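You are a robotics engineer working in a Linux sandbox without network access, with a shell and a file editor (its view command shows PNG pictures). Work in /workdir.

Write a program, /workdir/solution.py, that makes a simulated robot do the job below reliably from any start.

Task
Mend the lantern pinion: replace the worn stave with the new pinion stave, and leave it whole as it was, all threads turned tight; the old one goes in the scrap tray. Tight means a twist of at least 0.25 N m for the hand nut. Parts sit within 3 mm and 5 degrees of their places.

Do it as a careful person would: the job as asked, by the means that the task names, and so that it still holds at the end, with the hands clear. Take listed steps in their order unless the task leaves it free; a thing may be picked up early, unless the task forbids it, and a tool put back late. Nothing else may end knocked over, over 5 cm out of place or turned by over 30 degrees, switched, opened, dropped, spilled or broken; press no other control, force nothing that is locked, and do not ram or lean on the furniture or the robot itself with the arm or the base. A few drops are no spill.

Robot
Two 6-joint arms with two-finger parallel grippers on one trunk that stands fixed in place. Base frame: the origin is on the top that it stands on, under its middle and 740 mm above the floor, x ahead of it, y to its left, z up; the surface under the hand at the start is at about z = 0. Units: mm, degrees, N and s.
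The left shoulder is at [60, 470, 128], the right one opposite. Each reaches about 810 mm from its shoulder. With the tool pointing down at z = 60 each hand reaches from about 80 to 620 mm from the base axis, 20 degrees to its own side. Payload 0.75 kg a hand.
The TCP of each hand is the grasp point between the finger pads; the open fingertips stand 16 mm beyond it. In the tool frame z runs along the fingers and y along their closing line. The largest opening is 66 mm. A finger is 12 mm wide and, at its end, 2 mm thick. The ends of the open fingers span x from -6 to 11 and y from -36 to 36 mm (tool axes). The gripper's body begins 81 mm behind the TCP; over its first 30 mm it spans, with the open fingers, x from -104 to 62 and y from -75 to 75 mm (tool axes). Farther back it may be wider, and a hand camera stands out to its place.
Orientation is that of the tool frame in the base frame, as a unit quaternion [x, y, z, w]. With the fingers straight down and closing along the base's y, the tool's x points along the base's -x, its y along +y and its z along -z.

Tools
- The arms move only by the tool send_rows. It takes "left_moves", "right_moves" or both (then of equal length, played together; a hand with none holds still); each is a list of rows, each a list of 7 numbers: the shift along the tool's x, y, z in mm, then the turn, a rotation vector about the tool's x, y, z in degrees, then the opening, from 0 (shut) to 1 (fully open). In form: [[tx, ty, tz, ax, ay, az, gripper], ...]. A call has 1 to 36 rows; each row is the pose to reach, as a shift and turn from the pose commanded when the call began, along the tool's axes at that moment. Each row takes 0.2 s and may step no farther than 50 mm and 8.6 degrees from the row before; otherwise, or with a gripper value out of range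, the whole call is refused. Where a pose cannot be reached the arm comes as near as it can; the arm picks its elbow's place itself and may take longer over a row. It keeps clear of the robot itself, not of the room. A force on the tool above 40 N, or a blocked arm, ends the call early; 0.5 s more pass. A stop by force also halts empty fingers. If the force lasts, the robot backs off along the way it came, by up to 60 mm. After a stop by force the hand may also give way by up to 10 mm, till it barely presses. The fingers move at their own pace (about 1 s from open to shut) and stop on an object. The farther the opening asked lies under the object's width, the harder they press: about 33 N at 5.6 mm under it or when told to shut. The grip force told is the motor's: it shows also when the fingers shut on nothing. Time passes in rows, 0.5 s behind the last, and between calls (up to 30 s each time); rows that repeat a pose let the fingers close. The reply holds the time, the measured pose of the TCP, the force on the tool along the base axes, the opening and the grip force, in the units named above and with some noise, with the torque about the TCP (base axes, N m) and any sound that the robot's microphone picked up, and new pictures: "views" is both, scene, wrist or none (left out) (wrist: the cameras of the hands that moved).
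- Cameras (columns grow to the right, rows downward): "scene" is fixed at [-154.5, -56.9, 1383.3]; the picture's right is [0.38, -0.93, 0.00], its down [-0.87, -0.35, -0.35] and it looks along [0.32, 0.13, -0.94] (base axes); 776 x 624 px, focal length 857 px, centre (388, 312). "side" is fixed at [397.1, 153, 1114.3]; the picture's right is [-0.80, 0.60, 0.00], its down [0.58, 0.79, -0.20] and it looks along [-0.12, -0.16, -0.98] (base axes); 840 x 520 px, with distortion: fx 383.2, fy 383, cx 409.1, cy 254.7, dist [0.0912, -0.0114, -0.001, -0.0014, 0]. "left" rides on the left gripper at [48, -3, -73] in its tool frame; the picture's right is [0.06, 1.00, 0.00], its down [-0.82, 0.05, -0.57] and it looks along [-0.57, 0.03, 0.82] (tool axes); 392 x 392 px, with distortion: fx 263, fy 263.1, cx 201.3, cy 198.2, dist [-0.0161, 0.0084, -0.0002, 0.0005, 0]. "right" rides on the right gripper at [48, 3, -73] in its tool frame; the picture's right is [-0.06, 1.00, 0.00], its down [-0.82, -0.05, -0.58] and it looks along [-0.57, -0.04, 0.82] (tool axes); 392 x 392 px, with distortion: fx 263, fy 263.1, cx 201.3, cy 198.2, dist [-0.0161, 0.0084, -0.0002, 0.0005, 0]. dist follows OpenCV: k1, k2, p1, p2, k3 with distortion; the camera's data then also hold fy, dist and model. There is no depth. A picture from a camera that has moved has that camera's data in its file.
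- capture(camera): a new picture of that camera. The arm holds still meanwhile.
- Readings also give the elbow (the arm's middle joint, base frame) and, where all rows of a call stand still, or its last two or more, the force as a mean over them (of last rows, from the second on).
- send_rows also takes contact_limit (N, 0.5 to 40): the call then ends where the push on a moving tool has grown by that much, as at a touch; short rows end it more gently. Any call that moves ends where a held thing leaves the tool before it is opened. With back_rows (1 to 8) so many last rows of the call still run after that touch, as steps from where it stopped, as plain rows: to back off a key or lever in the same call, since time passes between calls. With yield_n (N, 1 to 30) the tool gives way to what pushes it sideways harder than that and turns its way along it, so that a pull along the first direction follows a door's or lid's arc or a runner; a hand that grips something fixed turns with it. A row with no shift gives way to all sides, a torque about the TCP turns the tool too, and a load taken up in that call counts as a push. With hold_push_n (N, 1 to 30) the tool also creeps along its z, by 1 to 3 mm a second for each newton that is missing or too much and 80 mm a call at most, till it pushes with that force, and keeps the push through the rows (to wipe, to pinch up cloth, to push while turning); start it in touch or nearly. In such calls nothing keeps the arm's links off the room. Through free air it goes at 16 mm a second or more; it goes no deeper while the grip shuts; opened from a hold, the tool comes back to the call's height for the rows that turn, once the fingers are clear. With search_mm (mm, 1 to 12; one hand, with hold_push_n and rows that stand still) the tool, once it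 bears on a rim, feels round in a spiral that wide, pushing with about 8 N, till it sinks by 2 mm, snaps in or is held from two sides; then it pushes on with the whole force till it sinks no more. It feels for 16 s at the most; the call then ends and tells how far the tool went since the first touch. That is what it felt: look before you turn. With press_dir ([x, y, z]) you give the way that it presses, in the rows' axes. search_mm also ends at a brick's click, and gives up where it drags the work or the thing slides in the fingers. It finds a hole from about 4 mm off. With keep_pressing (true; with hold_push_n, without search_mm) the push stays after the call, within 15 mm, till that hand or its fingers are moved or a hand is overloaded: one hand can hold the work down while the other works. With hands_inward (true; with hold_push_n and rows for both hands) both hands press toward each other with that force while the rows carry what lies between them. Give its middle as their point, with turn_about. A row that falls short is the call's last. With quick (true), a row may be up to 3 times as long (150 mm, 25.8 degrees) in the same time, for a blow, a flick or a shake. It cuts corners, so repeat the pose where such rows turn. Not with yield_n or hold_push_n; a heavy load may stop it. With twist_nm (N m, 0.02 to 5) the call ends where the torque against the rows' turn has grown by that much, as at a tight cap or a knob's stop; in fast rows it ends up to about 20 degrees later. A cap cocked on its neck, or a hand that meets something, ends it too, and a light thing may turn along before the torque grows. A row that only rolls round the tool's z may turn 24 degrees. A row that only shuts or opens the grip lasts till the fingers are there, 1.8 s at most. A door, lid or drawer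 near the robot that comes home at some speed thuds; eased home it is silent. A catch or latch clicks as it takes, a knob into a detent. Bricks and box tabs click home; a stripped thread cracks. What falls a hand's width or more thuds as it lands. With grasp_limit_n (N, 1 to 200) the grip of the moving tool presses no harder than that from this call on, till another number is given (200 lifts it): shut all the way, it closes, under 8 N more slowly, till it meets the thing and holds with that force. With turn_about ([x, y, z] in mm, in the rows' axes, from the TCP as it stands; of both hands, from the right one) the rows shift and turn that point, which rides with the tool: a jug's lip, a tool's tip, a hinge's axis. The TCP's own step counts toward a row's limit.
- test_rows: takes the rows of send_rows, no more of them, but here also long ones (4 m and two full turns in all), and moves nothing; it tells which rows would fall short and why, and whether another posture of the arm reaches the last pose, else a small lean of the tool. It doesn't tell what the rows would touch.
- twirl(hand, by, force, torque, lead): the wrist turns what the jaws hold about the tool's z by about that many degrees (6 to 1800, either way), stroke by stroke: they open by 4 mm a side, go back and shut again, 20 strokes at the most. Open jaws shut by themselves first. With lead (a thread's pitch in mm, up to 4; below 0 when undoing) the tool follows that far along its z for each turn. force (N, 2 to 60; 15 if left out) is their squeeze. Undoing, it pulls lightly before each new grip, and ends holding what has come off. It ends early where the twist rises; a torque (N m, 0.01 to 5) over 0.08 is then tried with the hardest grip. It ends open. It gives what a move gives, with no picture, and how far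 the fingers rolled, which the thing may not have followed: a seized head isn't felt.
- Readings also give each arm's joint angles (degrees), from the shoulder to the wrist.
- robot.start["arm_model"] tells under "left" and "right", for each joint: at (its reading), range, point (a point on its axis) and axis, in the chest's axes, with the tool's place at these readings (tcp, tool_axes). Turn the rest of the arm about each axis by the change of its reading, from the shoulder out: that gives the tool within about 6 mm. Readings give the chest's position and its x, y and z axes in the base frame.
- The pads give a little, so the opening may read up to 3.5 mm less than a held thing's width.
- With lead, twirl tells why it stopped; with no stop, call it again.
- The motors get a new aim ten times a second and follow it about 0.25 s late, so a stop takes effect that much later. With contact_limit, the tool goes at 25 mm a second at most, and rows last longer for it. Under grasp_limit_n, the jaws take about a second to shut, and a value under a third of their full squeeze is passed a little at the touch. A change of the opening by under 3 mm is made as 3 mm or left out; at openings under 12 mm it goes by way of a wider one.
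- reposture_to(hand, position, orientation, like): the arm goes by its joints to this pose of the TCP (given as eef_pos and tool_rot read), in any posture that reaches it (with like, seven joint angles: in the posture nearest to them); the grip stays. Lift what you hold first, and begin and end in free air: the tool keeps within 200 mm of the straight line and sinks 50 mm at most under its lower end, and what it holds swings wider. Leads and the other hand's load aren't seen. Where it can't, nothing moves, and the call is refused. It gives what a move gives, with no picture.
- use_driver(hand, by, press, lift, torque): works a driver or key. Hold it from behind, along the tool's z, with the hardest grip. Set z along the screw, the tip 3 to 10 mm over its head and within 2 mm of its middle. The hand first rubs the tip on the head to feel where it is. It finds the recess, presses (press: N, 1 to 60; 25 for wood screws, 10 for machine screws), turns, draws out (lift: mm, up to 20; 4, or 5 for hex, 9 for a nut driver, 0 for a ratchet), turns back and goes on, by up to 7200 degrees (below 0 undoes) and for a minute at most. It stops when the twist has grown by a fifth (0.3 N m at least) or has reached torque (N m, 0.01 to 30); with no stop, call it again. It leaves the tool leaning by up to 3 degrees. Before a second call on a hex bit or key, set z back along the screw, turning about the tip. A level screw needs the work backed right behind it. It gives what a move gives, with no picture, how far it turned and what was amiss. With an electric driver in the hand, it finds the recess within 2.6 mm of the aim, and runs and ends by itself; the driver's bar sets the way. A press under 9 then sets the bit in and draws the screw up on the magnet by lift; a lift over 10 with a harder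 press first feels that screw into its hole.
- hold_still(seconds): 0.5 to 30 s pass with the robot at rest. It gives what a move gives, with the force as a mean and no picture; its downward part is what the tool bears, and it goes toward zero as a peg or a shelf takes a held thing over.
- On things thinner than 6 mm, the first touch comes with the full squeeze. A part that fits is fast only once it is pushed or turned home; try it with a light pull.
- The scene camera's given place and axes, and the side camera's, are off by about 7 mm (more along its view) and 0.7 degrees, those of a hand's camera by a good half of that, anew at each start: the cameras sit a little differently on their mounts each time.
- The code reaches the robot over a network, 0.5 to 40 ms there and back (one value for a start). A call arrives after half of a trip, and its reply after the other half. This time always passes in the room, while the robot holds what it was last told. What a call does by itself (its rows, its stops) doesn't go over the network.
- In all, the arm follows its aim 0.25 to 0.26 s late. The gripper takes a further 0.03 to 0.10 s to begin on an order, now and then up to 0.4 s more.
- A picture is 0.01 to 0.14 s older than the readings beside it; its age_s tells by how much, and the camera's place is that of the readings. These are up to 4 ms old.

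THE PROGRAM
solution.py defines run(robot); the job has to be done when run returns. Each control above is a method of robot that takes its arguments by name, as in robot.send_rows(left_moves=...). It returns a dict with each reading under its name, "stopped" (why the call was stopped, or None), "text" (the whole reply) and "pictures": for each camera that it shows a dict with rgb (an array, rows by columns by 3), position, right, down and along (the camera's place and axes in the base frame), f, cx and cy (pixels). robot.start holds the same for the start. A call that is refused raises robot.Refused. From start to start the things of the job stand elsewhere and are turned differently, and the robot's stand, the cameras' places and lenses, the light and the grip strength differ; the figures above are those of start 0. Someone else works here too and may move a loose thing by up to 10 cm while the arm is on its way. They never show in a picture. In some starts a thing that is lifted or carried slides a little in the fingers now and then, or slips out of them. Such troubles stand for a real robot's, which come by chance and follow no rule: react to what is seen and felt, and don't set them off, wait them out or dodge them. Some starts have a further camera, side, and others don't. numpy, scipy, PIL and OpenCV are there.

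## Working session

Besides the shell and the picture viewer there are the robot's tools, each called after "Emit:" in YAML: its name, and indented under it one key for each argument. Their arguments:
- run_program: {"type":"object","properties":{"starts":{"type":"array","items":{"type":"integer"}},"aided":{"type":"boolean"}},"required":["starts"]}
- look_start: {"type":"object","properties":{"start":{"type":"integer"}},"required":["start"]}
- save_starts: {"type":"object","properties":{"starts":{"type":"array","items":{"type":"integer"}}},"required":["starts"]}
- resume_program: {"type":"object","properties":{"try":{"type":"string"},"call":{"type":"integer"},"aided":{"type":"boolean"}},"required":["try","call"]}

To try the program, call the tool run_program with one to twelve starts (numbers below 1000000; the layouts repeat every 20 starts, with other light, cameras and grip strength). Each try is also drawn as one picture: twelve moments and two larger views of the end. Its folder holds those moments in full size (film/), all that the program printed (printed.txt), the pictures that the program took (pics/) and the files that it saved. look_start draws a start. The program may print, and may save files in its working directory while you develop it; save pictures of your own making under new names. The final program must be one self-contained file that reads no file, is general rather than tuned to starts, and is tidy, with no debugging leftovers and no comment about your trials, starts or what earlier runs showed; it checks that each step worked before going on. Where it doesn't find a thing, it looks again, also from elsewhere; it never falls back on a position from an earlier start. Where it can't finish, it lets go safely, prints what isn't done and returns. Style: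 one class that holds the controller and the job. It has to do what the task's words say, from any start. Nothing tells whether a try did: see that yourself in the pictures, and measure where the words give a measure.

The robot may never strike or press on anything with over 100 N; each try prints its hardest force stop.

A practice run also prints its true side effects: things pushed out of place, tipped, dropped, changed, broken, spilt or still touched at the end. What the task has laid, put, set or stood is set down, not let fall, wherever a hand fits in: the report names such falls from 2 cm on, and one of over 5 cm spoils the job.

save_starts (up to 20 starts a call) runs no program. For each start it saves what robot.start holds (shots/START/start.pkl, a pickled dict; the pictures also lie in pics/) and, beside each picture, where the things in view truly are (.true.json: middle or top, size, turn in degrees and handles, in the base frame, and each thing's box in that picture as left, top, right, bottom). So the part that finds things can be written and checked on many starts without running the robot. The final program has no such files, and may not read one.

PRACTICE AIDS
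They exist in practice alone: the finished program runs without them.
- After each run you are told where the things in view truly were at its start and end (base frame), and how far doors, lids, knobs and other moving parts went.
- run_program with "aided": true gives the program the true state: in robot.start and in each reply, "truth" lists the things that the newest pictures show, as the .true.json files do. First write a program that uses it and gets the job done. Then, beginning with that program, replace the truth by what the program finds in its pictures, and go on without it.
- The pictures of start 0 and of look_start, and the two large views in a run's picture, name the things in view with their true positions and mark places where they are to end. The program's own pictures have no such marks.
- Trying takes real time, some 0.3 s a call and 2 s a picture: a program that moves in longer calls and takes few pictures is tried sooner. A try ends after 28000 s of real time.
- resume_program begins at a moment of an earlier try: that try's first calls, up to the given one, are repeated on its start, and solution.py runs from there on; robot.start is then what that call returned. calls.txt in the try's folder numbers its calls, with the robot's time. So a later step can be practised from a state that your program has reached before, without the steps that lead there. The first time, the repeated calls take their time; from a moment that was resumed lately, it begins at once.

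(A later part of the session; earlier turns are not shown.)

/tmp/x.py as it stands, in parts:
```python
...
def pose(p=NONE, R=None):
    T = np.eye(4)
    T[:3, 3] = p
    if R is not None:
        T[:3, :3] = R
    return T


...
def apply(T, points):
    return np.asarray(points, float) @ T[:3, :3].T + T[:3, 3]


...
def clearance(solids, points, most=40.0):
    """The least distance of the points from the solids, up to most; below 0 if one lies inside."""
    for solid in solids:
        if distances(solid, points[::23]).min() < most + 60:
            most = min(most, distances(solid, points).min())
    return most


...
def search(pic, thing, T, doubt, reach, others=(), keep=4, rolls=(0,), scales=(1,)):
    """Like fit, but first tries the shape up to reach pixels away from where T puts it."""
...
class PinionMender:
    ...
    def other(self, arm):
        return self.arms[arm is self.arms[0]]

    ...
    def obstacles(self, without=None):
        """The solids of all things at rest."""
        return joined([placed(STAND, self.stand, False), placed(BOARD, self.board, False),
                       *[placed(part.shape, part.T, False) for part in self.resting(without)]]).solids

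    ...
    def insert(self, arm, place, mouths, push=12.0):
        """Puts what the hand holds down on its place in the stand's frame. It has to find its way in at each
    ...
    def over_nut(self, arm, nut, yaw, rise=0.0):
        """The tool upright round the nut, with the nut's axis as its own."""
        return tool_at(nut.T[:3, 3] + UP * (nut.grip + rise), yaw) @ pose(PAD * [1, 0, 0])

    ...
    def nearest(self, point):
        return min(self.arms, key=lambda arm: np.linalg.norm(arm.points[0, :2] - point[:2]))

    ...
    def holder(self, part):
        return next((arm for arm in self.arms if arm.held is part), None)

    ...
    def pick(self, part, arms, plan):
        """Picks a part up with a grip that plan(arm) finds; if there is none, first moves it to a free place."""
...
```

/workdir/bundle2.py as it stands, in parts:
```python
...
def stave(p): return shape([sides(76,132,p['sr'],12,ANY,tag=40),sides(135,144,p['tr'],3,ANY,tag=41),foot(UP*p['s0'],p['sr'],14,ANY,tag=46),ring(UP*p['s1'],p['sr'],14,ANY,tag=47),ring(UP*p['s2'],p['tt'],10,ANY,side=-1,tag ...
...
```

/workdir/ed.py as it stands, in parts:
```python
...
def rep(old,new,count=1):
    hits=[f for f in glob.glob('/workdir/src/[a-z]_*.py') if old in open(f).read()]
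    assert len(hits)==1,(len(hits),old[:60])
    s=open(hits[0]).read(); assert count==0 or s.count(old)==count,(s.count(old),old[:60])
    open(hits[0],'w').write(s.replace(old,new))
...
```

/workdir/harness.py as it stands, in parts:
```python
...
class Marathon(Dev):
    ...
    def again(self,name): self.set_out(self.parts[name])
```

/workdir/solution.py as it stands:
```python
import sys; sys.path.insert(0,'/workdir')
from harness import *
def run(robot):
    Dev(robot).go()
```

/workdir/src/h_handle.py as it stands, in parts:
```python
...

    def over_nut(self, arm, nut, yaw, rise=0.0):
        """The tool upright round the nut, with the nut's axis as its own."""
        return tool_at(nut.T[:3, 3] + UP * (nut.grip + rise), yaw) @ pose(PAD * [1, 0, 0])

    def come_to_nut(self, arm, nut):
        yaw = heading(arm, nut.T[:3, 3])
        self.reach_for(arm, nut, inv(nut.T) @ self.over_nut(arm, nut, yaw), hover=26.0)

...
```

```bash
cd /workdir && cp -r src old/src_035 && python3 build.py && cp solution.py old/solution_035.py && cat build.py && grep -n "DEV\|open(\|pickle\|truth\|/workdir\|^class \|^import\|^from" solution.py; sed -n 1,95p solution.py
```

```text
2021 lines; longest 139
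"""builds the self-contained file"""
import glob,sys
s='\n\n'.join(open(f).read().strip('\n')+'\n' for f in sorted(glob.glob('/workdir/src/[a-z]_*.py')))
lines=[l for l in s.split('\n') if '# DEV' not in l]
s='\n'.join(lines)
import re
s=re.sub(r'\n{3,}(    \S)',r'\n\n\1',s)      # one blank line inside the class
s=re.sub(r'\n{4,}','\n\n\n',s)
open(sys.argv[1] if len(sys.argv)>1 else '/workdir/solution.py','w').write(s)
compile(s,'x','exec'); print(len(s.split('\n')),'lines; longest',max(map(len,s.split('\n'))))
1:from types import SimpleNamespace as Record
3:import cv2
4:import numpy as np
5:from scipy.sparse.csgraph import dijkstra
6:from scipy.spatial.transform import Rotation
969:class PinionMender:
from types import SimpleNamespace as Record

import cv2
import numpy as np
from scipy.sparse.csgraph import dijkstra
from scipy.spatial.transform import Rotation

cv2.setNumThreads(1)

UP = np.array([0.0, 0.0, 1.0])
NONE = np.zeros(3)
Trouble = RuntimeError


# ---------------------------------------------------------------- poses (4 x 4, mm)

def unit(v):
    v = np.asarray(v, float)
    return v / (np.linalg.norm(v, axis=-1, keepdims=True) + 1e-12)


def skew(v):
    return np.array([[0, -v[2], v[1]], [v[2], 0, -v[0]], [-v[1], v[0], 0.0]])


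def turn(rotvec):
    return cv2.Rodrigues(np.asarray(rotvec, float))[0]


def rotvec(R):
    return Rotation.from_matrix(R).as_rotvec()


def pose(p=NONE, R=None):
    T = np.eye(4)
    T[:3, 3] = p
    if R is not None:
        T[:3, :3] = R
    return T


def upright(x, y, z, yaw=0.0):
    return pose([x, y, z], turn(UP * yaw))


def inv(T):
    return pose(-T[:3, :3].T @ T[:3, 3], T[:3, :3].T)


def apply(T, points):
    return np.asarray(points, float) @ T[:3, :3].T + T[:3, 3]


def step(d):
    """The pose for a shift and a rotation vector."""
    return pose(d[:3], turn(d[3:]))


def gap(A, B):
    """Shift and rotation vector that lead from A to B, in A's axes."""
    D = inv(A) @ B
    return np.r_[D[:3, 3], rotvec(D[:3, :3])]


def adjoint(T):
    R = T[:3, :3]
    return np.block([[R, skew(T[:3, 3]) @ R], [np.zeros((3, 3)), R]])


def yaw_of(T):
    return np.arctan2(T[1, 0], T[0, 0])


def axis_yaw(T):
    """The way in which a pose's z leans."""
    return np.arctan2(T[1, 2], T[0, 2])


def tilt_of(T):
    """Degrees between a pose's z and the vertical."""
    return np.degrees(np.arccos(min(1.0, abs(T[2, 2]))))


def wrap(angle, period=2 * np.pi):
    return (angle + period / 2) % period - period / 2


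def spread(mm, degrees):
    """Standard deviations of a pose as a 6 x 6 factor; each argument is one number or three."""
    return np.diag(np.r_[np.ones(3) * mm, np.radians(np.ones(3) * degrees)])


# ---------------------------------------------------------------- shapes

# How the colour changes across an edge, from outside to inside.
```

```bash
cd /workdir && cat > /tmp/unused.py <<'E'
import ast,re,collections
src=open('/workdir/solution.py').read(); t=ast.parse(src)
names=collections.Counter()
for n in ast.walk(t):
    if isinstance(n,ast.Name) and isinstance(n.ctx,ast.Load): names[n.id]+=1
    if isinstance(n,ast.Attribute) and isinstance(n.ctx,ast.Load): names[n.attr]+=1
for n in ast.walk(t):
    if isinstance(n,ast.FunctionDef):
        if not names[n.name] and n.name not in('run','__init__'): print('unused def',n.name)
        loads={m.id for m in ast.walk(n) if isinstance(m,ast.Name) and isinstance(m.ctx,ast.Load)}
        for m in ast.walk(n):
            if isinstance(m,ast.Name) and isinstance(m.ctx,ast.Store) and m.id not in loads and m.id!='_': print('unused local',n.name,m.id)
        for a in n.args.args+n.args.kwonlyargs:
            if a.arg not in loads and a.arg!='self': print('unused arg',n.name,a.arg)
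for n in t.body:
    if isinstance(n,ast.Assign):
        for m in ast.walk(n.targets[0]):
            if isinstance(m,ast.Name) and not names[m.id]: print('unused global',m.id)
for n in ast.walk(t):
    if isinstance(n,ast.keyword) and n.arg and not names[n.arg] and not re.search(r'def .*\b'+n.arg+r'\b',src): print('kw never read',n.arg)
    if isinstance(n,ast.Attribute) and isinstance(n.ctx,ast.Store) and not names[n.attr]: print('attr never read',n.attr)
print([ (i+1,len(l)) for i,l in enumerate(src.split('\n')) if len(l)>130])
E
python3 /tmp/unused.py; grep -n "#" solution.py | grep -v "# ---" | cut -c1-160; grep -n "print(" solution.py | cut -c1-150
```

```text
unused arg over_nut arm
kw never read borderMode
kw never read keepdims
kw never read keepdims
kw never read keepdims
kw never read keepdims
kw never read indices
kw never read return_predecessors
kw never read twist_nm
kw never read ksize
kw never read ksize
kw never read camera
[(633, 134), (1268, 133), (1872, 139), (1935, 139)]
95:# How the colour changes across an edge, from outside to inside.
593:# What the hands keep clear of besides: the table and the robot's mast; an arm's foot; the board itself and
594:# whatever stands behind it.
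611:# The gripper's body as boxes from corner to corner: rail, camera, mount, motor and wrist.
638:# For each kind of part: its shape and height; the heights of its foot in the pinion and where it first
639:# meets the pinion; the height over its foot at which it is gripped, its width in the fingers and how wide
640:# they open for it; after how many degrees it looks the same (0 if round); the hand's turns against it at
641:# which the grip is square; the tilts at which it can come to rest; and a tint that it has at least.
658:# What of the pinion looks the same however it is turned.
734:# What is unknown of an arm: joint offsets, joint sag, place of its foot, seat of its camera.
955:# How near to its foot and how far from it an arm picks things up.
957:# The twist that is read, friction included, when the hand nut is safely tight, in N m.
959:# Degrees by which a hand leans to grip: those that suit the pinion, and all that it can take.
962:# About how far each joint stops short of its command.
964:# About how far each joint sags under the arm's weight, and how far it gives for each N mm of load.
1775:            print(f"No view from there, as {trouble}.")
1970:                print(f"Trouble: {trouble}.")
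2004:            print("The pinion is mended.")
2006:            print(f"Stopped, as {trouble}. Not done: {'; '.join(step[0] for step in steps)}.")
2016:                print(f"The {arm.hand} hand isn't clear yet, as {trouble}.")
```

```bash
cd /workdir && for n in 633 1268 1872 1935; do sed -n "${n}p" solution.py; done; cat ed.py | head -30
```

```text
        solids += [box(3 - 0.05 * far, side * (width / 2 + 1.25 + 0.22 * far), 16 - far, 16 - near, 5 + 0.32 * far, 1.25 + 0.22 * far)
        holes = [pose(hole) for hole in apply(self.board, HOLDER_HOLES) if clearance(self.obstacles(part), hole[None] + UP * 60) > 0]
                points = stave.T[:3, 3] + np.vstack([8.5 * front + np.outer([58, 62, 66, 70], UP), 6 * front + np.outer([77, 80, 83], UP)])
                arm = self.holder(part) or self.pick(part, sorted(self.arms, key=lambda arm: arm is not self.nearest(part.T[:3, 3])), plan)
"""rep(file, old, new): exact, unique replacement in src files"""
import glob
def rep(old,new,count=1):
    hits=[f for f in glob.glob('/workdir/src/[a-z]_*.py') if old in open(f).read()]
    assert len(hits)==1,(len(hits),old[:60])
    s=open(hits[0]).read(); assert count==0 or s.count(old)==count,(s.count(old),old[:60])
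    open(hits[0],'w').write(s.replace(old,new))
def redef(name,new,indent=''):
    """replaces a whole function or method"""
    import re
    head=f'\n{indent}def {name}('
    hits=[f for f in glob.glob('/workdir/src/[a-z]_*.py') if head in '\n'+open(f).read()]
    assert len(hits)==1,(hits,name)
    s='\n'+open(hits[0]).read(); a=s.index(head)+1
    m=re.compile(r'\n+(?= {0,%d}\S)'%len(indent)).search(s,a); b=m.start() if m else len(s.rstrip('\n'))
    s=s[:a]+new.strip('\n')+s[b:] if new.strip() else s[:a]+s[b:].lstrip('\n')
    open(hits[0],'w').write(s[1:])
def meth(name,new): redef(name,new,'    ')
```

```bash
cd /workdir && cat > /tmp/e2.py <<'E'
import sys; sys.path.insert(0,'/workdir')
from ed import *
rep('''from types import SimpleNamespace as Record
''','''"""Mends the lantern pinion: takes off cap, nut, washer and top disc, lays the worn stave in the scrap tray,
puts in the new one and builds the pinion up again.

Things are found by fitting their edges to the pictures. The same fits of the stand and the board tell where
the hands truly are, which the soft arms' readings alone don't.
"""
from types import SimpleNamespace as Record
''')
rep('''        solids += [box(3 - 0.05 * far, side * (width / 2 + 1.25 + 0.22 * far), 16 - far, 16 - near, 5 + 0.32 * far, 1.25 + 0.22 * far)
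                   for side in (1, -1)]
''','''        half = 1.25 + 0.22 * far
        solids += [box(3 - 0.05 * far, side * (width / 2 + half), 16 - far, 16 - near, 5 + 0.32 * far, half) for side in (1, -1)]
''')
rep('''        holes = [pose(hole) for hole in apply(self.board, HOLDER_HOLES) if clearance(self.obstacles(part), hole[None] + UP * 60) > 0]
''','''        solids = self.obstacles(part)
        holes = [pose(hole) for hole in apply(self.board, HOLDER_HOLES) if clearance(solids, hole[None] + UP * 60) > 0]
''')
rep('''                points = stave.T[:3, 3] + np.vstack([8.5 * front + np.outer([58, 62, 66, 70], UP), 6 * front + np.outer([77, 80, 83], UP)])
''','''                points = stave.T[:3, 3] + np.outer([8.5] * 4 + [6] * 3, front) + np.outer([58, 62, 66, 70, 77, 80, 83], UP)
''')
rep('''                arm = self.holder(part) or self.pick(part, sorted(self.arms, key=lambda arm: arm is not self.nearest(part.T[:3, 3])), plan)
''','''                near = self.holder(part) or self.nearest(part.T[:3, 3])
                arm = near if near.held is part else self.pick(part, [near, self.other(near)], plan)
''')
rep('def over_nut(self, arm, nut, yaw, rise=0.0):','def over_nut(self, nut, yaw):')
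rep('UP * (nut.grip + rise), yaw)','UP * nut.grip, yaw)')
rep('self.over_nut(arm, nut, yaw)','self.over_nut(nut, yaw)',0)
E
python3 /tmp/e2.py && python3 build.py && python3 /tmp/unused.py | grep -v "kw never" && diff old/solution_035.py solution.py; cp solution.py old/solution_036.py; md5sum solution.py
```

```text
2029 lines; longest 130
[]
0a1,6
> """Mends the lantern pinion: takes off cap, nut, washer and top disc, lays the worn stave in the scrap tray,
> puts in the new one and builds the pinion up again.
> 
> Things are found by fitting their edges to the pictures. The same fits of the stand and the board tell where
> the hands truly are, which the soft arms' readings alone don't.
> """
633,634c639,640
<         solids += [box(3 - 0.05 * far, side * (width / 2 + 1.25 + 0.22 * far), 16 - far, 16 - near, 5 + 0.32 * far, 1.25 + 0.22 * far)
<                    for side in (1, -1)]
---
>         half = 1.25 + 0.22 * far
>         solids += [box(3 - 0.05 * far, side * (width / 2 + half), 16 - far, 16 - near, 5 + 0.32 * far, half) for side in (1, -1)]
1268c1274,1275
<         holes = [pose(hole) for hole in apply(self.board, HOLDER_HOLES) if clearance(self.obstacles(part), hole[None] + UP * 60) > 0]
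---
>         solids = self.obstacles(part)
>         holes = [pose(hole) for hole in apply(self.board, HOLDER_HOLES) if clearance(solids, hole[None] + UP * 60) > 0]
1611c1618
<     def over_nut(self, arm, nut, yaw, rise=0.0):
---
>     def over_nut(self, nut, yaw):
1613c1620
<         return tool_at(nut.T[:3, 3] + UP * (nut.grip + rise), yaw) @ pose(PAD * [1, 0, 0])
---
>         return tool_at(nut.T[:3, 3] + UP * nut.grip, yaw) @ pose(PAD * [1, 0, 0])
1617c1624
<         self.reach_for(arm, nut, inv(nut.T) @ self.over_nut(arm, nut, yaw), hover=26.0)
---
>         self.reach_for(arm, nut, inv(nut.T) @ self.over_nut(nut, yaw), hover=26.0)
1628c1635
<         self.steer(arm, self.over_nut(arm, nut, yaw), height=2.0)
---
>         self.steer(arm, self.over_nut(nut, yaw), height=2.0)
1872c1879
<                 points = stave.T[:3, 3] + np.vstack([8.5 * front + np.outer([58, 62, 66, 70], UP), 6 * front + np.outer([77, 80, 83], UP)])
---
>                 points = stave.T[:3, 3] + np.outer([8.5] * 4 + [6] * 3, front) + np.outer([58, 62, 66, 70, 77, 80, 83], UP)
1935c1942,1943
<                 arm = self.holder(part) or self.pick(part, sorted(self.arms, key=lambda arm: arm is not self.nearest(part.T[:3, 3])), plan)
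---
>                 near = self.holder(part) or self.nearest(part.T[:3, 3])
>                 arm = near if near.held is part else self.pick(part, [near, self.other(near)], plan)
52c7e0fd1f73381d0fcca81a7e1dc231  solution.py
```

Emit:
run_program:
  starts: [307,308,309,311,312,315,316,317,318,333,350,359]
  aided: false

```text
start 307: the program ran to its end; ended at 1282 s after 1061 calls; force stops 1, the hardest at 40 N; side effects: none; picture: runs/036_start307/film.png
truly, at the start (base frame, mm): pinion stave middle [300.0, -245.0, 55.0], turned -90.0 degrees; pinion stave middle [290.0, -81.0, 104.0], turned -90.0 degrees; pinion stave middle [326.0, -60.0, 104.0], turned -90.0 degrees; pinion stave middle [326.0, -19.0, 104.0], turned -90.0 degrees; pinion stave middle [290.0, 1.0, 104.0], turned -90.0 degrees; pinion stave middle [255.0, -19.0, 104.0], turned -90.0 degrees; top disc middle [290.0, -40.0, 151.0], turned -90.0 degrees; thick washer middle [290.0, -40.0, 172.0], turned -90.0 degrees; hand nut middle [290.0, -40.0, 185.0], turned -90.0 degrees; thread cap middle [290.0, -40.0, 206.0], turned -90.0 degrees; worn stave middle [255.0, -60.0, 104.0], turned -90.0 degrees; scrap tray top [260.0, 230.0, 16.0], turned -90.0 degrees; pinion stand middle [290.0, -40.0, 109.0], turned -90.0 degrees; scrap tray middle [260.0, 230.0, 28.0], turned -90.0 degrees; pinion repair board middle [345.0, -40.0, 12.0], turned -90.0 degrees
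truly, at the end (base frame, mm): pinion stave middle [253.0, -63.0, 104.0], turned -73.0 degrees; pinion stave middle [289.0, -83.0, 104.0], turned -89.0 degrees; pinion stave middle [324.0, -63.0, 104.0], turned -89.0 degrees; pinion stave middle [324.0, -21.0, 104.0], turned -89.0 degrees; pinion stave middle [288.0, -1.0, 104.0], turned -89.0 degrees; pinion stave middle [253.0, -22.0, 104.0], turned -89.0 degrees; top disc middle [288.0, -42.0, 151.0], turned -89.0 degrees; thick washer middle [288.0, -43.0, 172.0], turned -100.0 degrees; hand nut middle [289.0, -42.0, 185.0], turned 145.0 degrees; thread cap middle [289.0, -42.0, 206.0], turned -140.0 degrees; worn stave middle [254.0, 229.0, 25.0], turned 0.0 degrees; scrap tray top [260.0, 230.0, 16.0], turned -90.0 degrees; scrap tray middle [260.0, 230.0, 28.0], turned -90.0 degrees
Trouble: the washer has left the fingers.
The pinion is mended.

start 308: the program ran to its end; ended at 1260 s after 1065 calls; force stops 0; side effects: none; picture: runs/036_start308/film.png
truly, at the start (base frame, mm): pinion stave middle [300.0, -245.0, 55.0], turned -90.0 degrees; pinion stave middle [290.0, -81.0, 104.0], turned -90.0 degrees; pinion stave middle [326.0, -61.0, 104.0], turned -90.0 degrees; pinion stave middle [326.0, -20.0, 104.0], turned -90.0 degrees; pinion stave middle [290.0, 1.0, 104.0], turned -90.0 degrees; pinion stave middle [254.0, -20.0, 104.0], turned -90.0 degrees; top disc middle [290.0, -40.0, 151.0], turned -90.0 degrees; thick washer middle [290.0, -40.0, 172.0], turned -90.0 degrees; hand nut middle [290.0, -40.0, 185.0], turned -90.0 degrees; thread cap middle [290.0, -40.0, 206.0], turned -90.0 degrees; worn stave middle [254.0, -61.0, 104.0], turned -90.0 degrees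; scrap tray top [260.0, 230.0, 16.0], turned -90.0 degrees; pinion stand middle [290.0, -40.0, 109.0], turned -90.0 degrees; pinion repair board middle [345.0, -40.0, 12.0], turned -90.0 degrees; scrap tray middle [260.0, 230.0, 28.0], turned -90.0 degrees
truly, at the end (base frame, mm): pinion stave middle [255.0, -61.0, 104.0], turned -72.0 degrees; pinion stave middle [290.0, -81.0, 104.0], turned -90.0 degrees; pinion stave middle [325.0, -61.0, 104.0], turned -90.0 degrees; pinion stave middle [325.0, -20.0, 104.0], turned -90.0 degrees; pinion stave middle [290.0, 0.0, 104.0], turned -90.0 degrees; pinion stave middle [254.0, -20.0, 104.0], turned -90.0 degrees; top disc middle [290.0, -40.0, 151.0], turned -150.0 degrees; thick washer middle [290.0, -41.0, 172.0], turned -101.0 degrees; hand nut middle [290.0, -41.0, 185.0], turned 146.0 degrees; thread cap middle [290.0, -41.0, 206.0], turned -99.0 degrees; worn stave middle [260.0, 232.0, 25.0], turned -178.0 degrees; scrap tray top [260.0, 230.0, 16.0], turned -90.0 degrees; scrap tray middle [260.0, 230.0, 28.0], turned -90.0 degrees; pinion leaflet middle [642.0, 242.0, 133.0], turned -88.0 degrees
Trouble: the top disc isn't where it was.
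The pinion is mended.

start 309: the program ran to its end; ended at 1202 s after 1013 calls; force stops 0; side effects: none; picture: runs/036_start309/film.png
truly, at the start (base frame, mm): pinion stave middle [300.0, -245.0, 55.0], turned -90.0 degrees; pinion stave middle [290.0, -81.0, 104.0], turned -90.0 degrees; pinion stave middle [326.0, -61.0, 104.0], turned -90.0 degrees; pinion stave middle [326.0, -20.0, 104.0], turned -90.0 degrees; pinion stave middle [290.0, 1.0, 104.0], turned -90.0 degrees; pinion stave middle [254.0, -20.0, 104.0], turned -90.0 degrees; top disc middle [290.0, -40.0, 151.0], turned -90.0 degrees; thick washer middle [290.0, -40.0, 172.0], turned -90.0 degrees; hand nut middle [290.0, -40.0, 185.0], turned -90.0 degrees; thread cap middle [290.0, -40.0, 206.0], turned -90.0 degrees; worn stave middle [254.0, -61.0, 104.0], turned -90.0 degrees; scrap tray top [260.0, 230.0, 16.0], turned -90.0 degrees; pinion stand middle [290.0, -40.0, 109.0], turned -90.0 degrees; pinion repair board middle [345.0, -40.0, 12.0], turned -90.0 degrees; scrap tray middle [260.0, 230.0, 28.0], turned -90.0 degrees
truly, at the end (base frame, mm): pinion stave middle [254.0, -60.0, 104.0], turned -74.0 degrees; pinion stave middle [290.0, -81.0, 104.0], turned -90.0 degrees; pinion stave middle [326.0, -60.0, 104.0], turned -90.0 degrees; pinion stave middle [326.0, -19.0, 104.0], turned -90.0 degrees; pinion stave middle [290.0, 1.0, 104.0], turned -90.0 degrees; pinion stave middle [255.0, -19.0, 104.0], turned -90.0 degrees; top disc middle [290.0, -40.0, 151.0], turned -90.0 degrees; thick washer middle [289.0, -40.0, 172.0], turned -100.0 degrees; hand nut middle [290.0, -40.0, 185.0], turned 155.0 degrees; thread cap middle [290.0, -40.0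, 206.0], turned -139.0 degrees; worn stave middle [260.0, 231.0, 25.0], turned 179.0 degrees; scrap tray top [260.0, 230.0, 16.0], turned -90.0 degrees; scrap tray middle [260.0, 230.0, 28.0], turned -90.0 degrees
The pinion is mended.

start 311: the program ran to its end; ended at 1191 s after 1001 calls; force stops 1, the hardest at 40 N; side effects: none; picture: runs/036_start311/film.png
truly, at the start (base frame, mm): pinion stave middle [300.0, -245.0, 55.0], turned -90.0 degrees; pinion stave middle [290.0, -81.0, 104.0], turned -90.0 degrees; pinion stave middle [326.0, -61.0, 104.0], turned -90.0 degrees; pinion stave middle [326.0, -20.0, 104.0], turned -90.0 degrees; pinion stave middle [290.0, 1.0, 104.0], turned -90.0 degrees; pinion stave middle [254.0, -20.0, 104.0], turned -90.0 degrees; top disc middle [290.0, -40.0, 151.0], turned -90.0 degrees; thick washer middle [290.0, -40.0, 172.0], turned -90.0 degrees; hand nut middle [290.0, -40.0, 185.0], turned -90.0 degrees; thread cap middle [290.0, -40.0, 206.0], turned -90.0 degrees; worn stave middle [254.0, -61.0, 104.0], turned -90.0 degrees; scrap tray top [260.0, 230.0, 16.0], turned -90.0 degrees; scrap tray middle [260.0, 230.0, 28.0], turned -90.0 degrees
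truly, at the end (base frame, mm): pinion stave middle [255.0, -61.0, 104.0], turned -74.0 degrees; pinion stave middle [290.0, -81.0, 104.0], turned -90.0 degrees; pinion stave middle [325.0, -61.0, 104.0], turned -90.0 degrees; pinion stave middle [325.0, -20.0, 104.0], turned -90.0 degrees; pinion stave middle [290.0, 1.0, 104.0], turned -90.0 degrees; pinion stave middle [254.0, -20.0, 104.0], turned -90.0 degrees; top disc middle [290.0, -40.0, 151.0], turned -90.0 degrees; thick washer middle [290.0, -41.0, 172.0], turned -100.0 degrees; hand nut middle [290.0, -40.0, 185.0], turned 162.0 degrees; thread cap middle [290.0, -40.0, 206.0], turned -99.0 degrees; worn stave middle [254.0, 230.0, 24.0], turned 0.0 degrees; scrap tray top [260.0, 230.0, 16.0], turned -90.0 degrees; scrap tray middle [260.0, 230.0, 28.0], turned -90.0 degrees
truly, parts that move: yellow gift box front wall turns from 90 (shut) to 0 (open) degrees: -0 at the start, -0 to -0 on the way, -0 at the end
The pinion is mended.

start 312: the program ran to its end; ended at 1187 s after 984 calls; force stops 1, the hardest at 40 N; side effects: none; picture: runs/036_start312/film.png
truly, at the start (base frame, mm): pinion stave middle [300.0, -245.0, 55.0], turned -90.0 degrees; pinion stave middle [290.0, -81.0, 104.0], turned -90.0 degrees; pinion stave middle [326.0, -60.0, 104.0], turned -90.0 degrees; pinion stave middle [326.0, -19.0, 104.0], turned -90.0 degrees; pinion stave middle [290.0, 1.0, 104.0], turned -90.0 degrees; pinion stave middle [255.0, -19.0, 104.0], turned -90.0 degrees; top disc middle [290.0, -40.0, 151.0], turned -90.0 degrees; thick washer middle [290.0, -40.0, 172.0], turned -90.0 degrees; hand nut middle [290.0, -40.0, 185.0], turned -90.0 degrees; thread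 cap middle [290.0, -40.0, 206.0], turned -90.0 degrees; worn stave middle [255.0, -60.0, 104.0], turned -90.0 degrees; scrap tray top [260.0, 230.0, 16.0], turned -90.0 degrees; pinion stand middle [290.0, -40.0, 109.0], turned -90.0 degrees; pinion repair board middle [345.0, -40.0, 12.0], turned -90.0 degrees; scrap tray middle [260.0, 230.0, 28.0], turned -90.0 degrees
truly, at the end (base frame, mm): pinion stave middle [254.0, -62.0, 104.0], turned -74.0 degrees; pinion stave middle [289.0, -82.0, 104.0], turned -90.0 degrees; pinion stave middle [325.0, -62.0, 104.0], turned -90.0 degrees; pinion stave middle [325.0, -21.0, 104.0], turned -90.0 degrees; pinion stave middle [289.0, -1.0, 104.0], turned -90.0 degrees; pinion stave middle [253.0, -21.0, 104.0], turned -90.0 degrees; top disc middle [289.0, -42.0, 151.0], turned -90.0 degrees; thick washer middle [289.0, -42.0, 172.0], turned -90.0 degrees; hand nut middle [289.0, -42.0, 185.0], turned 104.0 degrees; thread cap middle [289.0, -42.0, 206.0], turned -99.0 degrees; worn stave middle [254.0, 229.0, 25.0], turned 1.0 degrees; scrap tray top [260.0, 230.0, 16.0], turned -90.0 degrees; scrap tray middle [260.0, 230.0, 28.0], turned -90.0 degrees; pinion leaflet middle [643.0, 249.0, 133.0], turned -90.0 degrees
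The pinion is mended.

start 315: the program ran to its end; ended at 1235 s after 1021 calls; force stops 1, the hardest at 40 N; side effects: none; picture: runs/036_start315/film.png
truly, at the start (base frame, mm): pinion stave middle [300.0, -245.0, 55.0], turned -90.0 degrees; pinion stave middle [290.0, -81.0, 104.0], turned -90.0 degrees; pinion stave middle [326.0, -61.0, 104.0], turned -90.0 degrees; pinion stave middle [326.0, -20.0, 104.0], turned -90.0 degrees; pinion stave middle [290.0, 1.0, 104.0], turned -90.0 degrees; pinion stave middle [254.0, -20.0, 104.0], turned -90.0 degrees; top disc middle [290.0, -40.0, 151.0], turned -90.0 degrees; thick washer middle [290.0, -40.0, 172.0], turned -90.0 degrees; hand nut middle [290.0, -40.0, 185.0], turned -90.0 degrees; thread cap middle [290.0, -40.0, 206.0], turned -90.0 degrees; worn stave middle [254.0, -61.0, 104.0], turned -90.0 degrees; scrap tray top [260.0, 230.0, 16.0], turned -90.0 degrees; pinion stand middle [290.0, -40.0, 109.0], turned -90.0 degrees; pinion repair board middle [345.0, -40.0, 12.0], turned -90.0 degrees; scrap tray middle [260.0, 230.0, 28.0], turned -90.0 degrees
truly, at the end (base frame, mm): pinion stave middle [254.0, -60.0, 104.0], turned -73.0 degrees; pinion stave middle [290.0, -81.0, 104.0], turned -90.0 degrees; pinion stave middle [325.0, -60.0, 104.0], turned -90.0 degrees; pinion stave middle [325.0, -19.0, 104.0], turned -90.0 degrees; pinion stave middle [290.0, 1.0, 104.0], turned -90.0 degrees; pinion stave middle [254.0, -19.0, 104.0], turned -90.0 degrees; top disc middle [289.0, -39.0, 151.0], turned -90.0 degrees; thick washer middle [289.0, -40.0, 172.0], turned -90.0 degrees; hand nut middle [290.0, -40.0, 185.0], turned 140.0 degrees; thread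 cap middle [290.0, -40.0, 206.0], turned -97.0 degrees; worn stave middle [259.0, 232.0, 25.0], turned 179.0 degrees; scrap tray top [260.0, 230.0, 16.0], turned -90.0 degrees; scrap tray middle [260.0, 230.0, 28.0], turned -90.0 degrees; pinion leaflet middle [639.0, 209.0, 133.0], turned -91.0 degrees
The pinion is mended.

start 316: the program ran to its end; ended at 1179 s after 988 calls; force stops 2, the hardest at 40 N; side effects: none; picture: runs/036_start316/film.png
truly, at the start (base frame, mm): pinion stave middle [300.0, -245.0, 55.0], turned -90.0 degrees; pinion stave middle [290.0, -81.0, 104.0], turned -90.0 degrees; pinion stave middle [326.0, -61.0, 104.0], turned -90.0 degrees; pinion stave middle [326.0, -20.0, 104.0], turned -90.0 degrees; pinion stave middle [290.0, 1.0, 104.0], turned -90.0 degrees; pinion stave middle [254.0, -20.0, 104.0], turned -90.0 degrees; top disc middle [290.0, -40.0, 151.0], turned -90.0 degrees; thick washer middle [290.0, -40.0, 172.0], turned -90.0 degrees; hand nut middle [290.0, -40.0, 185.0], turned -90.0 degrees; thread cap middle [290.0, -40.0, 206.0], turned -90.0 degrees; worn stave middle [254.0, -61.0, 104.0], turned -90.0 degrees; scrap tray top [260.0, 230.0, 16.0], turned -90.0 degrees; scrap tray middle [260.0, 230.0, 28.0], turned -90.0 degrees
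truly, at the end (base frame, mm): pinion stave middle [254.0, -60.0, 104.0], turned -73.0 degrees; pinion stave middle [290.0, -80.0, 104.0], turned -90.0 degrees; pinion stave middle [325.0, -60.0, 104.0], turned -90.0 degrees; pinion stave middle [325.0, -19.0, 104.0], turned -90.0 degrees; pinion stave middle [290.0, 1.0, 104.0], turned -90.0 degrees; pinion stave middle [254.0, -19.0, 104.0], turned -90.0 degrees; top disc middle [290.0, -39.0, 151.0], turned -90.0 degrees; thick washer middle [289.0, -40.0, 172.0], turned -100.0 degrees; hand nut middle [290.0, -40.0, 185.0], turned 141.0 degrees; thread cap middle [290.0, -40.0, 206.0], turned -99.0 degrees; worn stave middle [266.0, 232.0, 24.0], turned 179.0 degrees; scrap tray top [260.0, 230.0, 16.0], turned -90.0 degrees; scrap tray middle [260.0, 230.0, 28.0], turned -90.0 degrees
The pinion is mended.

start 317: the program ran to its end; ended at 1269 s after 1057 calls; force stops 1, the hardest at 40 N; side effects: none; picture: runs/036_start317/film.png
truly, at the start (base frame, mm): pinion stave middle [300.0, -245.0, 55.0], turned -90.0 degrees; pinion stave middle [290.0, -81.0, 104.0], turned -90.0 degrees; pinion stave middle [326.0, -60.0, 104.0], turned -90.0 degrees; pinion stave middle [326.0, -19.0, 104.0], turned -90.0 degrees; pinion stave middle [290.0, 1.0, 104.0], turned -90.0 degrees; pinion stave middle [255.0, -19.0, 104.0], turned -90.0 degrees; top disc middle [290.0, -40.0, 151.0], turned -90.0 degrees; thick washer middle [290.0, -40.0, 172.0], turned -90.0 degrees; hand nut middle [290.0, -40.0, 185.0], turned -90.0 degrees; thread cap middle [290.0, -40.0, 206.0], turned -90.0 degrees; worn stave middle [255.0, -60.0, 104.0], turned -90.0 degrees; scrap tray top [260.0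, 230.0, 16.0], turned -90.0 degrees; pinion stand middle [290.0, -40.0, 109.0], turned -90.0 degrees; pinion repair board middle [345.0, -40.0, 12.0], turned -90.0 degrees; scrap tray middle [260.0, 230.0, 28.0], turned -90.0 degrees
truly, at the end (base frame, mm): pinion stave middle [254.0, -60.0, 104.0], turned -73.0 degrees; pinion stave middle [290.0, -81.0, 104.0], turned -90.0 degrees; pinion stave middle [325.0, -60.0, 104.0], turned -90.0 degrees; pinion stave middle [325.0, -19.0, 104.0], turned -90.0 degrees; pinion stave middle [290.0, 1.0, 104.0], turned -90.0 degrees; pinion stave middle [254.0, -19.0, 104.0], turned -90.0 degrees; top disc middle [289.0, -39.0, 151.0], turned -90.0 degrees; thick washer middle [289.0, -40.0, 172.0], turned -94.0 degrees; hand nut middle [290.0, -40.0, 185.0], turned 87.0 degrees; thread cap middle [290.0, -40.0, 206.0], turned -99.0 degrees; worn stave middle [260.0, 229.0, 25.0], turned 0.0 degrees; scrap tray top [260.0, 230.0, 16.0], turned -90.0 degrees; scrap tray middle [260.0, 230.0, 28.0], turned -90.0 degrees; pinion leaflet middle [645.0, 239.0, 133.0], turned -89.0 degrees
truly, parts that move: yellow gift box front wall turns from 90 (shut) to 0 (open) degrees: -0 at the start, -0 to -0 on the way, -0 at the end
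Trouble: the washer isn't where it was.
The pinion is mended.

start 318: the program ran to its end; ended at 1221 s after 991 calls; force stops 0; side effects: none; picture: runs/036_start318/film.png
truly, at the start (base frame, mm): pinion stave middle [300.0, -245.0, 55.0], turned -90.0 degrees; pinion stave middle [290.0, -81.0, 104.0], turned -90.0 degrees; pinion stave middle [326.0, -61.0, 104.0], turned -90.0 degrees; pinion stave middle [326.0, -20.0, 104.0], turned -90.0 degrees; pinion stave middle [290.0, 1.0, 104.0], turned -90.0 degrees; pinion stave middle [254.0, -20.0, 104.0], turned -90.0 degrees; top disc middle [290.0, -40.0, 151.0], turned -90.0 degrees; thick washer middle [290.0, -40.0, 172.0], turned -90.0 degrees; hand nut middle [290.0, -40.0, 185.0], turned -90.0 degrees; thread cap middle [290.0, -40.0, 206.0], turned -90.0 degrees; worn stave middle [254.0, -61.0, 104.0], turned -90.0 degrees; scrap tray top [260.0, 230.0, 16.0], turned -90.0 degrees; pinion stand middle [290.0, -40.0, 109.0], turned -90.0 degrees; pinion repair board middle [345.0, -40.0, 12.0], turned -90.0 degrees; scrap tray middle [260.0, 230.0, 28.0], turned -90.0 degrees
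truly, at the end (base frame, mm): pinion stave middle [254.0, -60.0, 104.0], turned -73.0 degrees; pinion stave middle [290.0, -81.0, 104.0], turned -90.0 degrees; pinion stave middle [325.0, -60.0, 104.0], turned -90.0 degrees; pinion stave middle [325.0, -19.0, 104.0], turned -90.0 degrees; pinion stave middle [290.0, 1.0, 104.0], turned -90.0 degrees; pinion stave middle [254.0, -19.0, 104.0], turned -90.0 degrees; top disc middle [289.0, -39.0, 151.0], turned -90.0 degrees; thick washer middle [289.0, -40.0, 172.0], turned -100.0 degrees; hand nut middle [290.0, -40.0, 185.0], turned 139.0 degrees; thread cap middle [290.0, -40.0, 206.0], turned -99.0 degrees; worn stave middle [260.0, 232.0, 25.0], turned 0.0 degrees; scrap tray top [260.0, 230.0, 16.0], turned -90.0 degrees; scrap tray middle [260.0, 230.0, 28.0], turned -90.0 degrees
The pinion is mended.

start 333: the program ran to its end; ended at 1275 s after 1047 calls; force stops 1, the hardest at 40 N; side effects: none; picture: runs/036_start333/film.png
truly, at the start (base frame, mm): pinion stave middle [300.0, -145.0, 55.0], turned -90.0 degrees; pinion stave middle [290.0, 19.0, 104.0], turned -90.0 degrees; pinion stave middle [326.0, 39.0, 104.0], turned -90.0 degrees; pinion stave middle [326.0, 80.0, 104.0], turned -90.0 degrees; pinion stave middle [290.0, 101.0, 104.0], turned -90.0 degrees; pinion stave middle [254.0, 80.0, 104.0], turned -90.0 degrees; top disc middle [290.0, 60.0, 151.0], turned -90.0 degrees; thick washer middle [290.0, 60.0, 172.0], turned -90.0 degrees; hand nut middle [290.0, 60.0, 185.0], turned -90.0 degrees; thread cap middle [290.0, 60.0, 206.0], turned -90.0 degrees; worn stave middle [254.0, 39.0, 104.0], turned -90.0 degrees; scrap tray top [260.0, 330.0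, 16.0], turned -90.0 degrees; pinion stand middle [290.0, 60.0, 109.0], turned -90.0 degrees; scrap tray middle [260.0, 330.0, 28.0], turned -90.0 degrees; pinion repair board middle [345.0, 60.0, 12.0], turned -90.0 degrees
truly, at the end (base frame, mm): pinion stave middle [254.0, 40.0, 104.0], turned -76.0 degrees; pinion stave middle [290.0, 20.0, 104.0], turned -90.0 degrees; pinion stave middle [325.0, 41.0, 104.0], turned -90.0 degrees; pinion stave middle [325.0, 82.0, 104.0], turned -90.0 degrees; pinion stave middle [289.0, 102.0, 104.0], turned -90.0 degrees; pinion stave middle [254.0, 81.0, 104.0], turned -90.0 degrees; top disc middle [289.0, 61.0, 151.0], turned -89.0 degrees; thick washer middle [289.0, 61.0, 172.0], turned -79.0 degrees; hand nut middle [290.0, 61.0, 185.0], turned 84.0 degrees; thread cap middle [290.0, 61.0, 206.0], turned -86.0 degrees; worn stave middle [256.0, 330.0, 25.0], turned 0.0 degrees; scrap tray top [260.0, 330.0, 16.0], turned -90.0 degrees; scrap tray middle [260.0, 330.0, 28.0], turned -90.0 degrees; pinion leaflet middle [635.0, 332.0, 133.0], turned -90.0 degrees
The pinion is mended.

start 350: the program ran to its end; ended at 1242 s after 1023 calls; force stops 0; side effects: none; picture: runs/036_start350/film.png
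truly, at the start (base frame, mm): pinion stave middle [300.0, -295.0, 55.0], turned -90.0 degrees; pinion stave middle [290.0, -131.0, 104.0], turned -90.0 degrees; pinion stave middle [326.0, -111.0, 104.0], turned -90.0 degrees; pinion stave middle [326.0, -70.0, 104.0], turned -90.0 degrees; pinion stave middle [290.0, -49.0, 104.0], turned -90.0 degrees; pinion stave middle [254.0, -70.0, 104.0], turned -90.0 degrees; top disc middle [290.0, -90.0, 151.0], turned -90.0 degrees; thick washer middle [290.0, -90.0, 172.0], turned -90.0 degrees; hand nut middle [290.0, -90.0, 185.0], turned -90.0 degrees; thread cap middle [290.0, -90.0, 206.0], turned -90.0 degrees; worn stave middle [254.0, -111.0, 104.0], turned -90.0 degrees; scrap tray top [260.0, 180.0, 16.0], turned -90.0 degrees; pinion stand middle [290.0, -90.0, 109.0], turned -90.0 degrees; pinion repair board middle [345.0, -90.0, 12.0], turned -90.0 degrees; scrap tray middle [260.0, 180.0, 28.0], turned -90.0 degrees
truly, at the end (base frame, mm): pinion stave middle [255.0, -110.0, 104.0], turned -75.0 degrees; pinion stave middle [290.0, -131.0, 104.0], turned -90.0 degrees; pinion stave middle [326.0, -110.0, 104.0], turned -90.0 degrees; pinion stave middle [325.0, -69.0, 104.0], turned -90.0 degrees; pinion stave middle [290.0, -49.0, 104.0], turned -90.0 degrees; pinion stave middle [254.0, -69.0, 104.0], turned -90.0 degrees; top disc middle [290.0, -89.0, 151.0], turned -90.0 degrees; thick washer middle [290.0, -89.0, 172.0], turned -100.0 degrees; hand nut middle [290.0, -90.0, 185.0], turned 146.0 degrees; thread cap middle [290.0, -90.0, 206.0], turned -100.0 degrees; worn stave middle [258.0, 179.0, 25.0], turned -15.0 degrees; scrap tray top [260.0, 180.0, 16.0], turned -90.0 degrees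; scrap tray middle [260.0, 180.0, 28.0], turned -90.0 degrees
The pinion is mended.

start 359: the program ran to its end; ended at 1316 s after 1096 calls; force stops 1, the hardest at 40 N; side effects: none; picture: runs/036_start359/film.png
truly, at the start (base frame, mm): pinion stave middle [300.0, -195.0, 55.0], turned -90.0 degrees; pinion stave middle [290.0, -31.0, 104.0], turned -90.0 degrees; pinion stave middle [326.0, -11.0, 104.0], turned -90.0 degrees; pinion stave middle [326.0, 30.0, 104.0], turned -90.0 degrees; pinion stave middle [290.0, 51.0, 104.0], turned -90.0 degrees; pinion stave middle [254.0, 30.0, 104.0], turned -90.0 degrees; top disc middle [290.0, 10.0, 151.0], turned -90.0 degrees; thick washer middle [290.0, 10.0, 172.0], turned -90.0 degrees; hand nut middle [290.0, 10.0, 185.0], turned -90.0 degrees; thread cap middle [290.0, 10.0, 206.0], turned -90.0 degrees; worn stave middle [254.0, -11.0, 104.0], turned -90.0 degrees; scrap tray top [260.0, 280.0, 16.0], turned -90.0 degrees; scrap tray middle [260.0, 280.0, 28.0], turned -90.0 degrees; pinion leaflet middle [635.0, 284.0, 133.0], turned -90.0 degrees
truly, at the end (base frame, mm): pinion stave middle [254.0, -9.0, 104.0], turned -78.0 degrees; pinion stave middle [289.0, -29.0, 104.0], turned -90.0 degrees; pinion stave middle [324.0, -9.0, 104.0], turned -90.0 degrees; pinion stave middle [324.0, 32.0, 104.0], turned -90.0 degrees; pinion stave middle [289.0, 53.0, 104.0], turned -90.0 degrees; pinion stave middle [253.0, 32.0, 104.0], turned -90.0 degrees; top disc middle [289.0, 12.0, 151.0], turned -90.0 degrees; thick washer middle [288.0, 13.0, 172.0], turned -90.0 degrees; hand nut middle [289.0, 12.0, 185.0], turned 144.0 degrees; thread cap middle [289.0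, 12.0, 206.0], turned -90.0 degrees; worn stave middle [259.0, 281.0, 25.0], turned 180.0 degrees; scrap tray top [260.0, 280.0, 16.0], turned -90.0 degrees; scrap tray middle [260.0, 280.0, 28.0], turned -90.0 degrees; pinion leaflet middle [635.0, 284.0, 133.0], turned -90.0 degrees
The pinion is mended.
```

View /workdir/runs/036_start307/film.png

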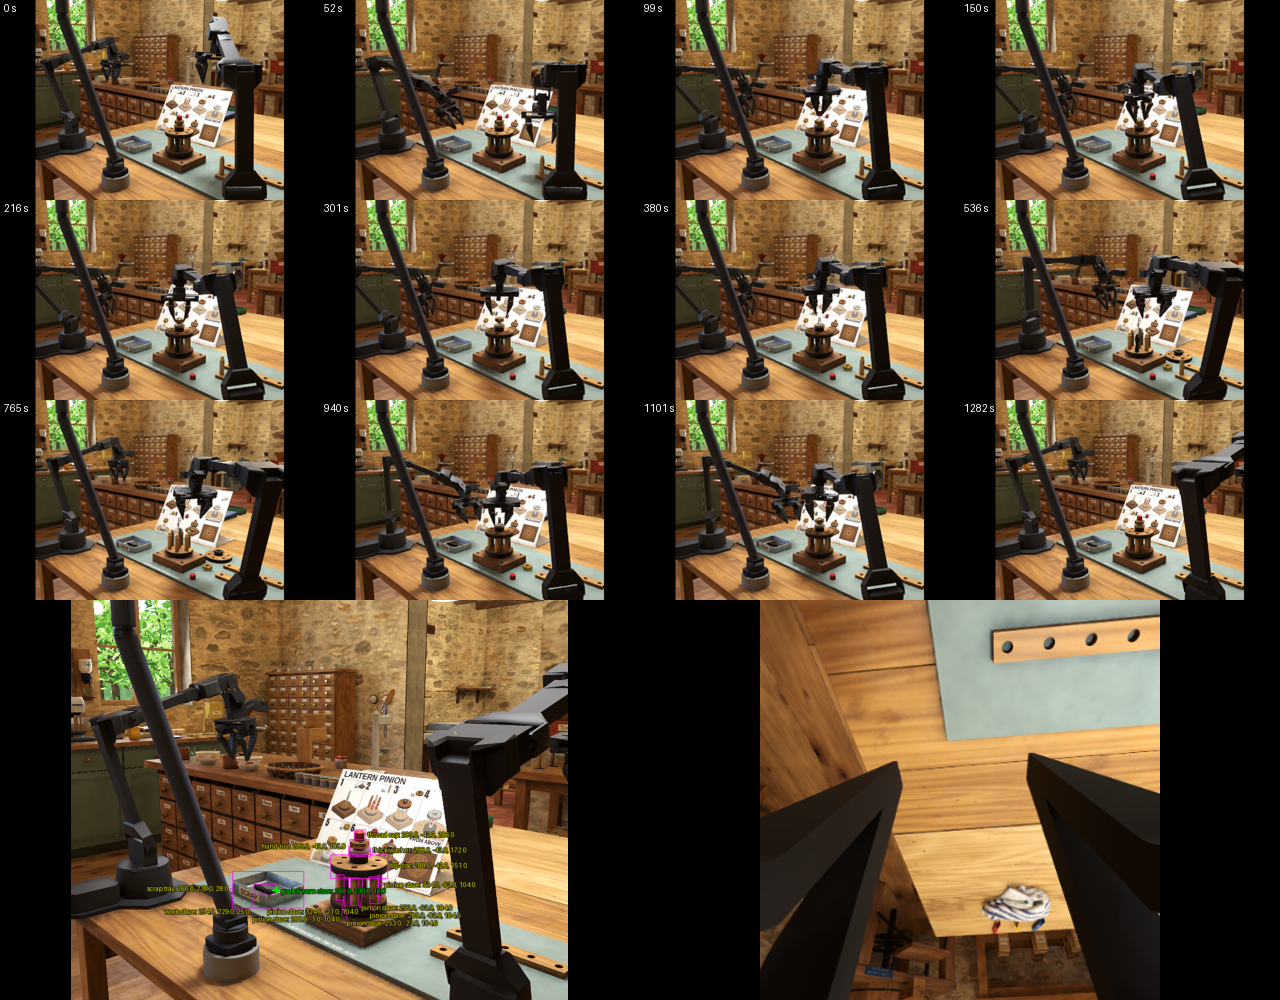

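View /workdir/runs/036_start308/film.png

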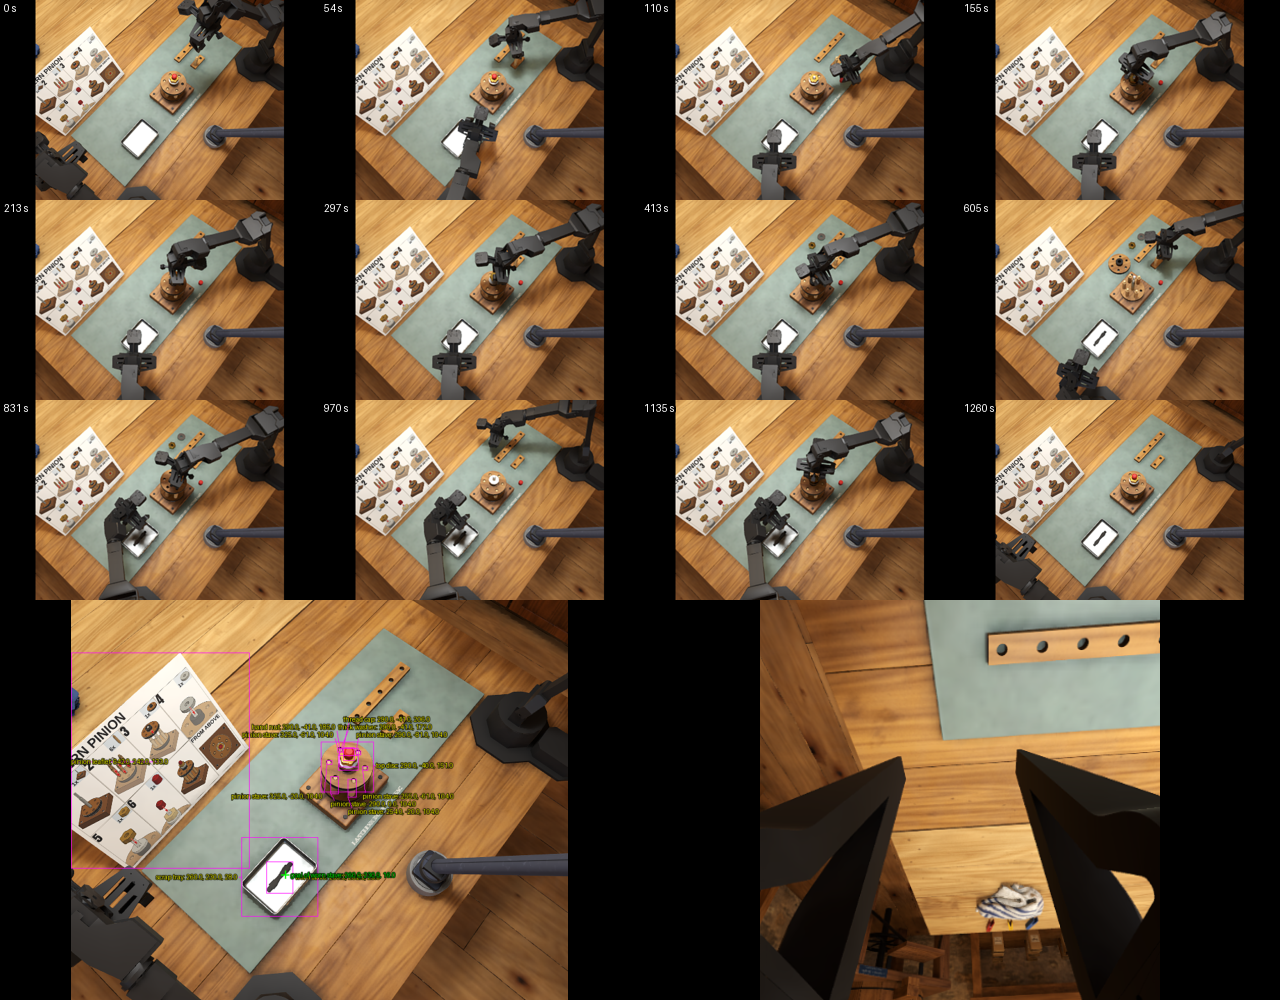

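```bash
cd /workdir && md5sum solution.py && for d in runs/035_start*; do echo "$d $(awk '/MARK [0-9]/{m=$4} /stand moved/{sub(/.*stand moved /,""); printf "s%d:%s ", m+1, $0}' $d/log.txt | tr -s ' ')"; done | cut -c1-330
```

```text
52c7e0fd1f73381d0fcca81a7e1dc231  solution.py
runs/035_start200 s7:[-0.72 -0.77 0.14] s13:[-0.57 -1.39 -0.47] 
runs/035_start201 s4:[-0.32 0.42 -0.6 ] s4:[ 0.55 -0.71 0.51] s4:[-0.99 0.49 0.19] 
runs/035_start202 s14:[-1. -0.83 0.11] 
runs/035_start203 s12:[ 0.77 1.35 -0.02] 
runs/035_start204 s6:[-0.86 -1.03 -0.2 ] 
runs/035_start205 
runs/035_start206 
runs/035_start210 
runs/035_start213 s7:[-0.79 0.7 -0.07] 
runs/035_start214 
runs/035_start219 
runs/035_start239 
```

```bash
cd /workdir && tail -n 3 runs/036_start316/calls.txt | cut -c1-220; for d in runs/036_start*; do echo "$d calls $(wc -l < $d/calls.txt): $(grep -i 'stop\|force on\|left the' $d/calls.txt | cut -c1-70 | tr '\n' '|' | cut -c1-260)"; done; ls runs/036_start316 | head; cmp solution.py old/solution_036.py && echo "solution.py is the tested file"
```

```text
986 1167.7 s send_rows
987 1173.8 s send_rows
988 1179.2 s send_rows
runs/036_start307 calls 1061: 
runs/036_start308 calls 1065: 
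runs/036_start309 calls 1013: 
runs/036_start311 calls 1001: 
runs/036_start312 calls 984: 
runs/036_start315 calls 1021: 
runs/036_start316 calls 988: 
runs/036_start317 calls 1057: 
runs/036_start318 calls 991: 
runs/036_start333 calls 1047: 
runs/036_start350 calls 1023: 
runs/036_start359 calls 1096: 
calls.txt
film
film.png
pics
printed.txt
solution.py
solution.py is the tested file
```

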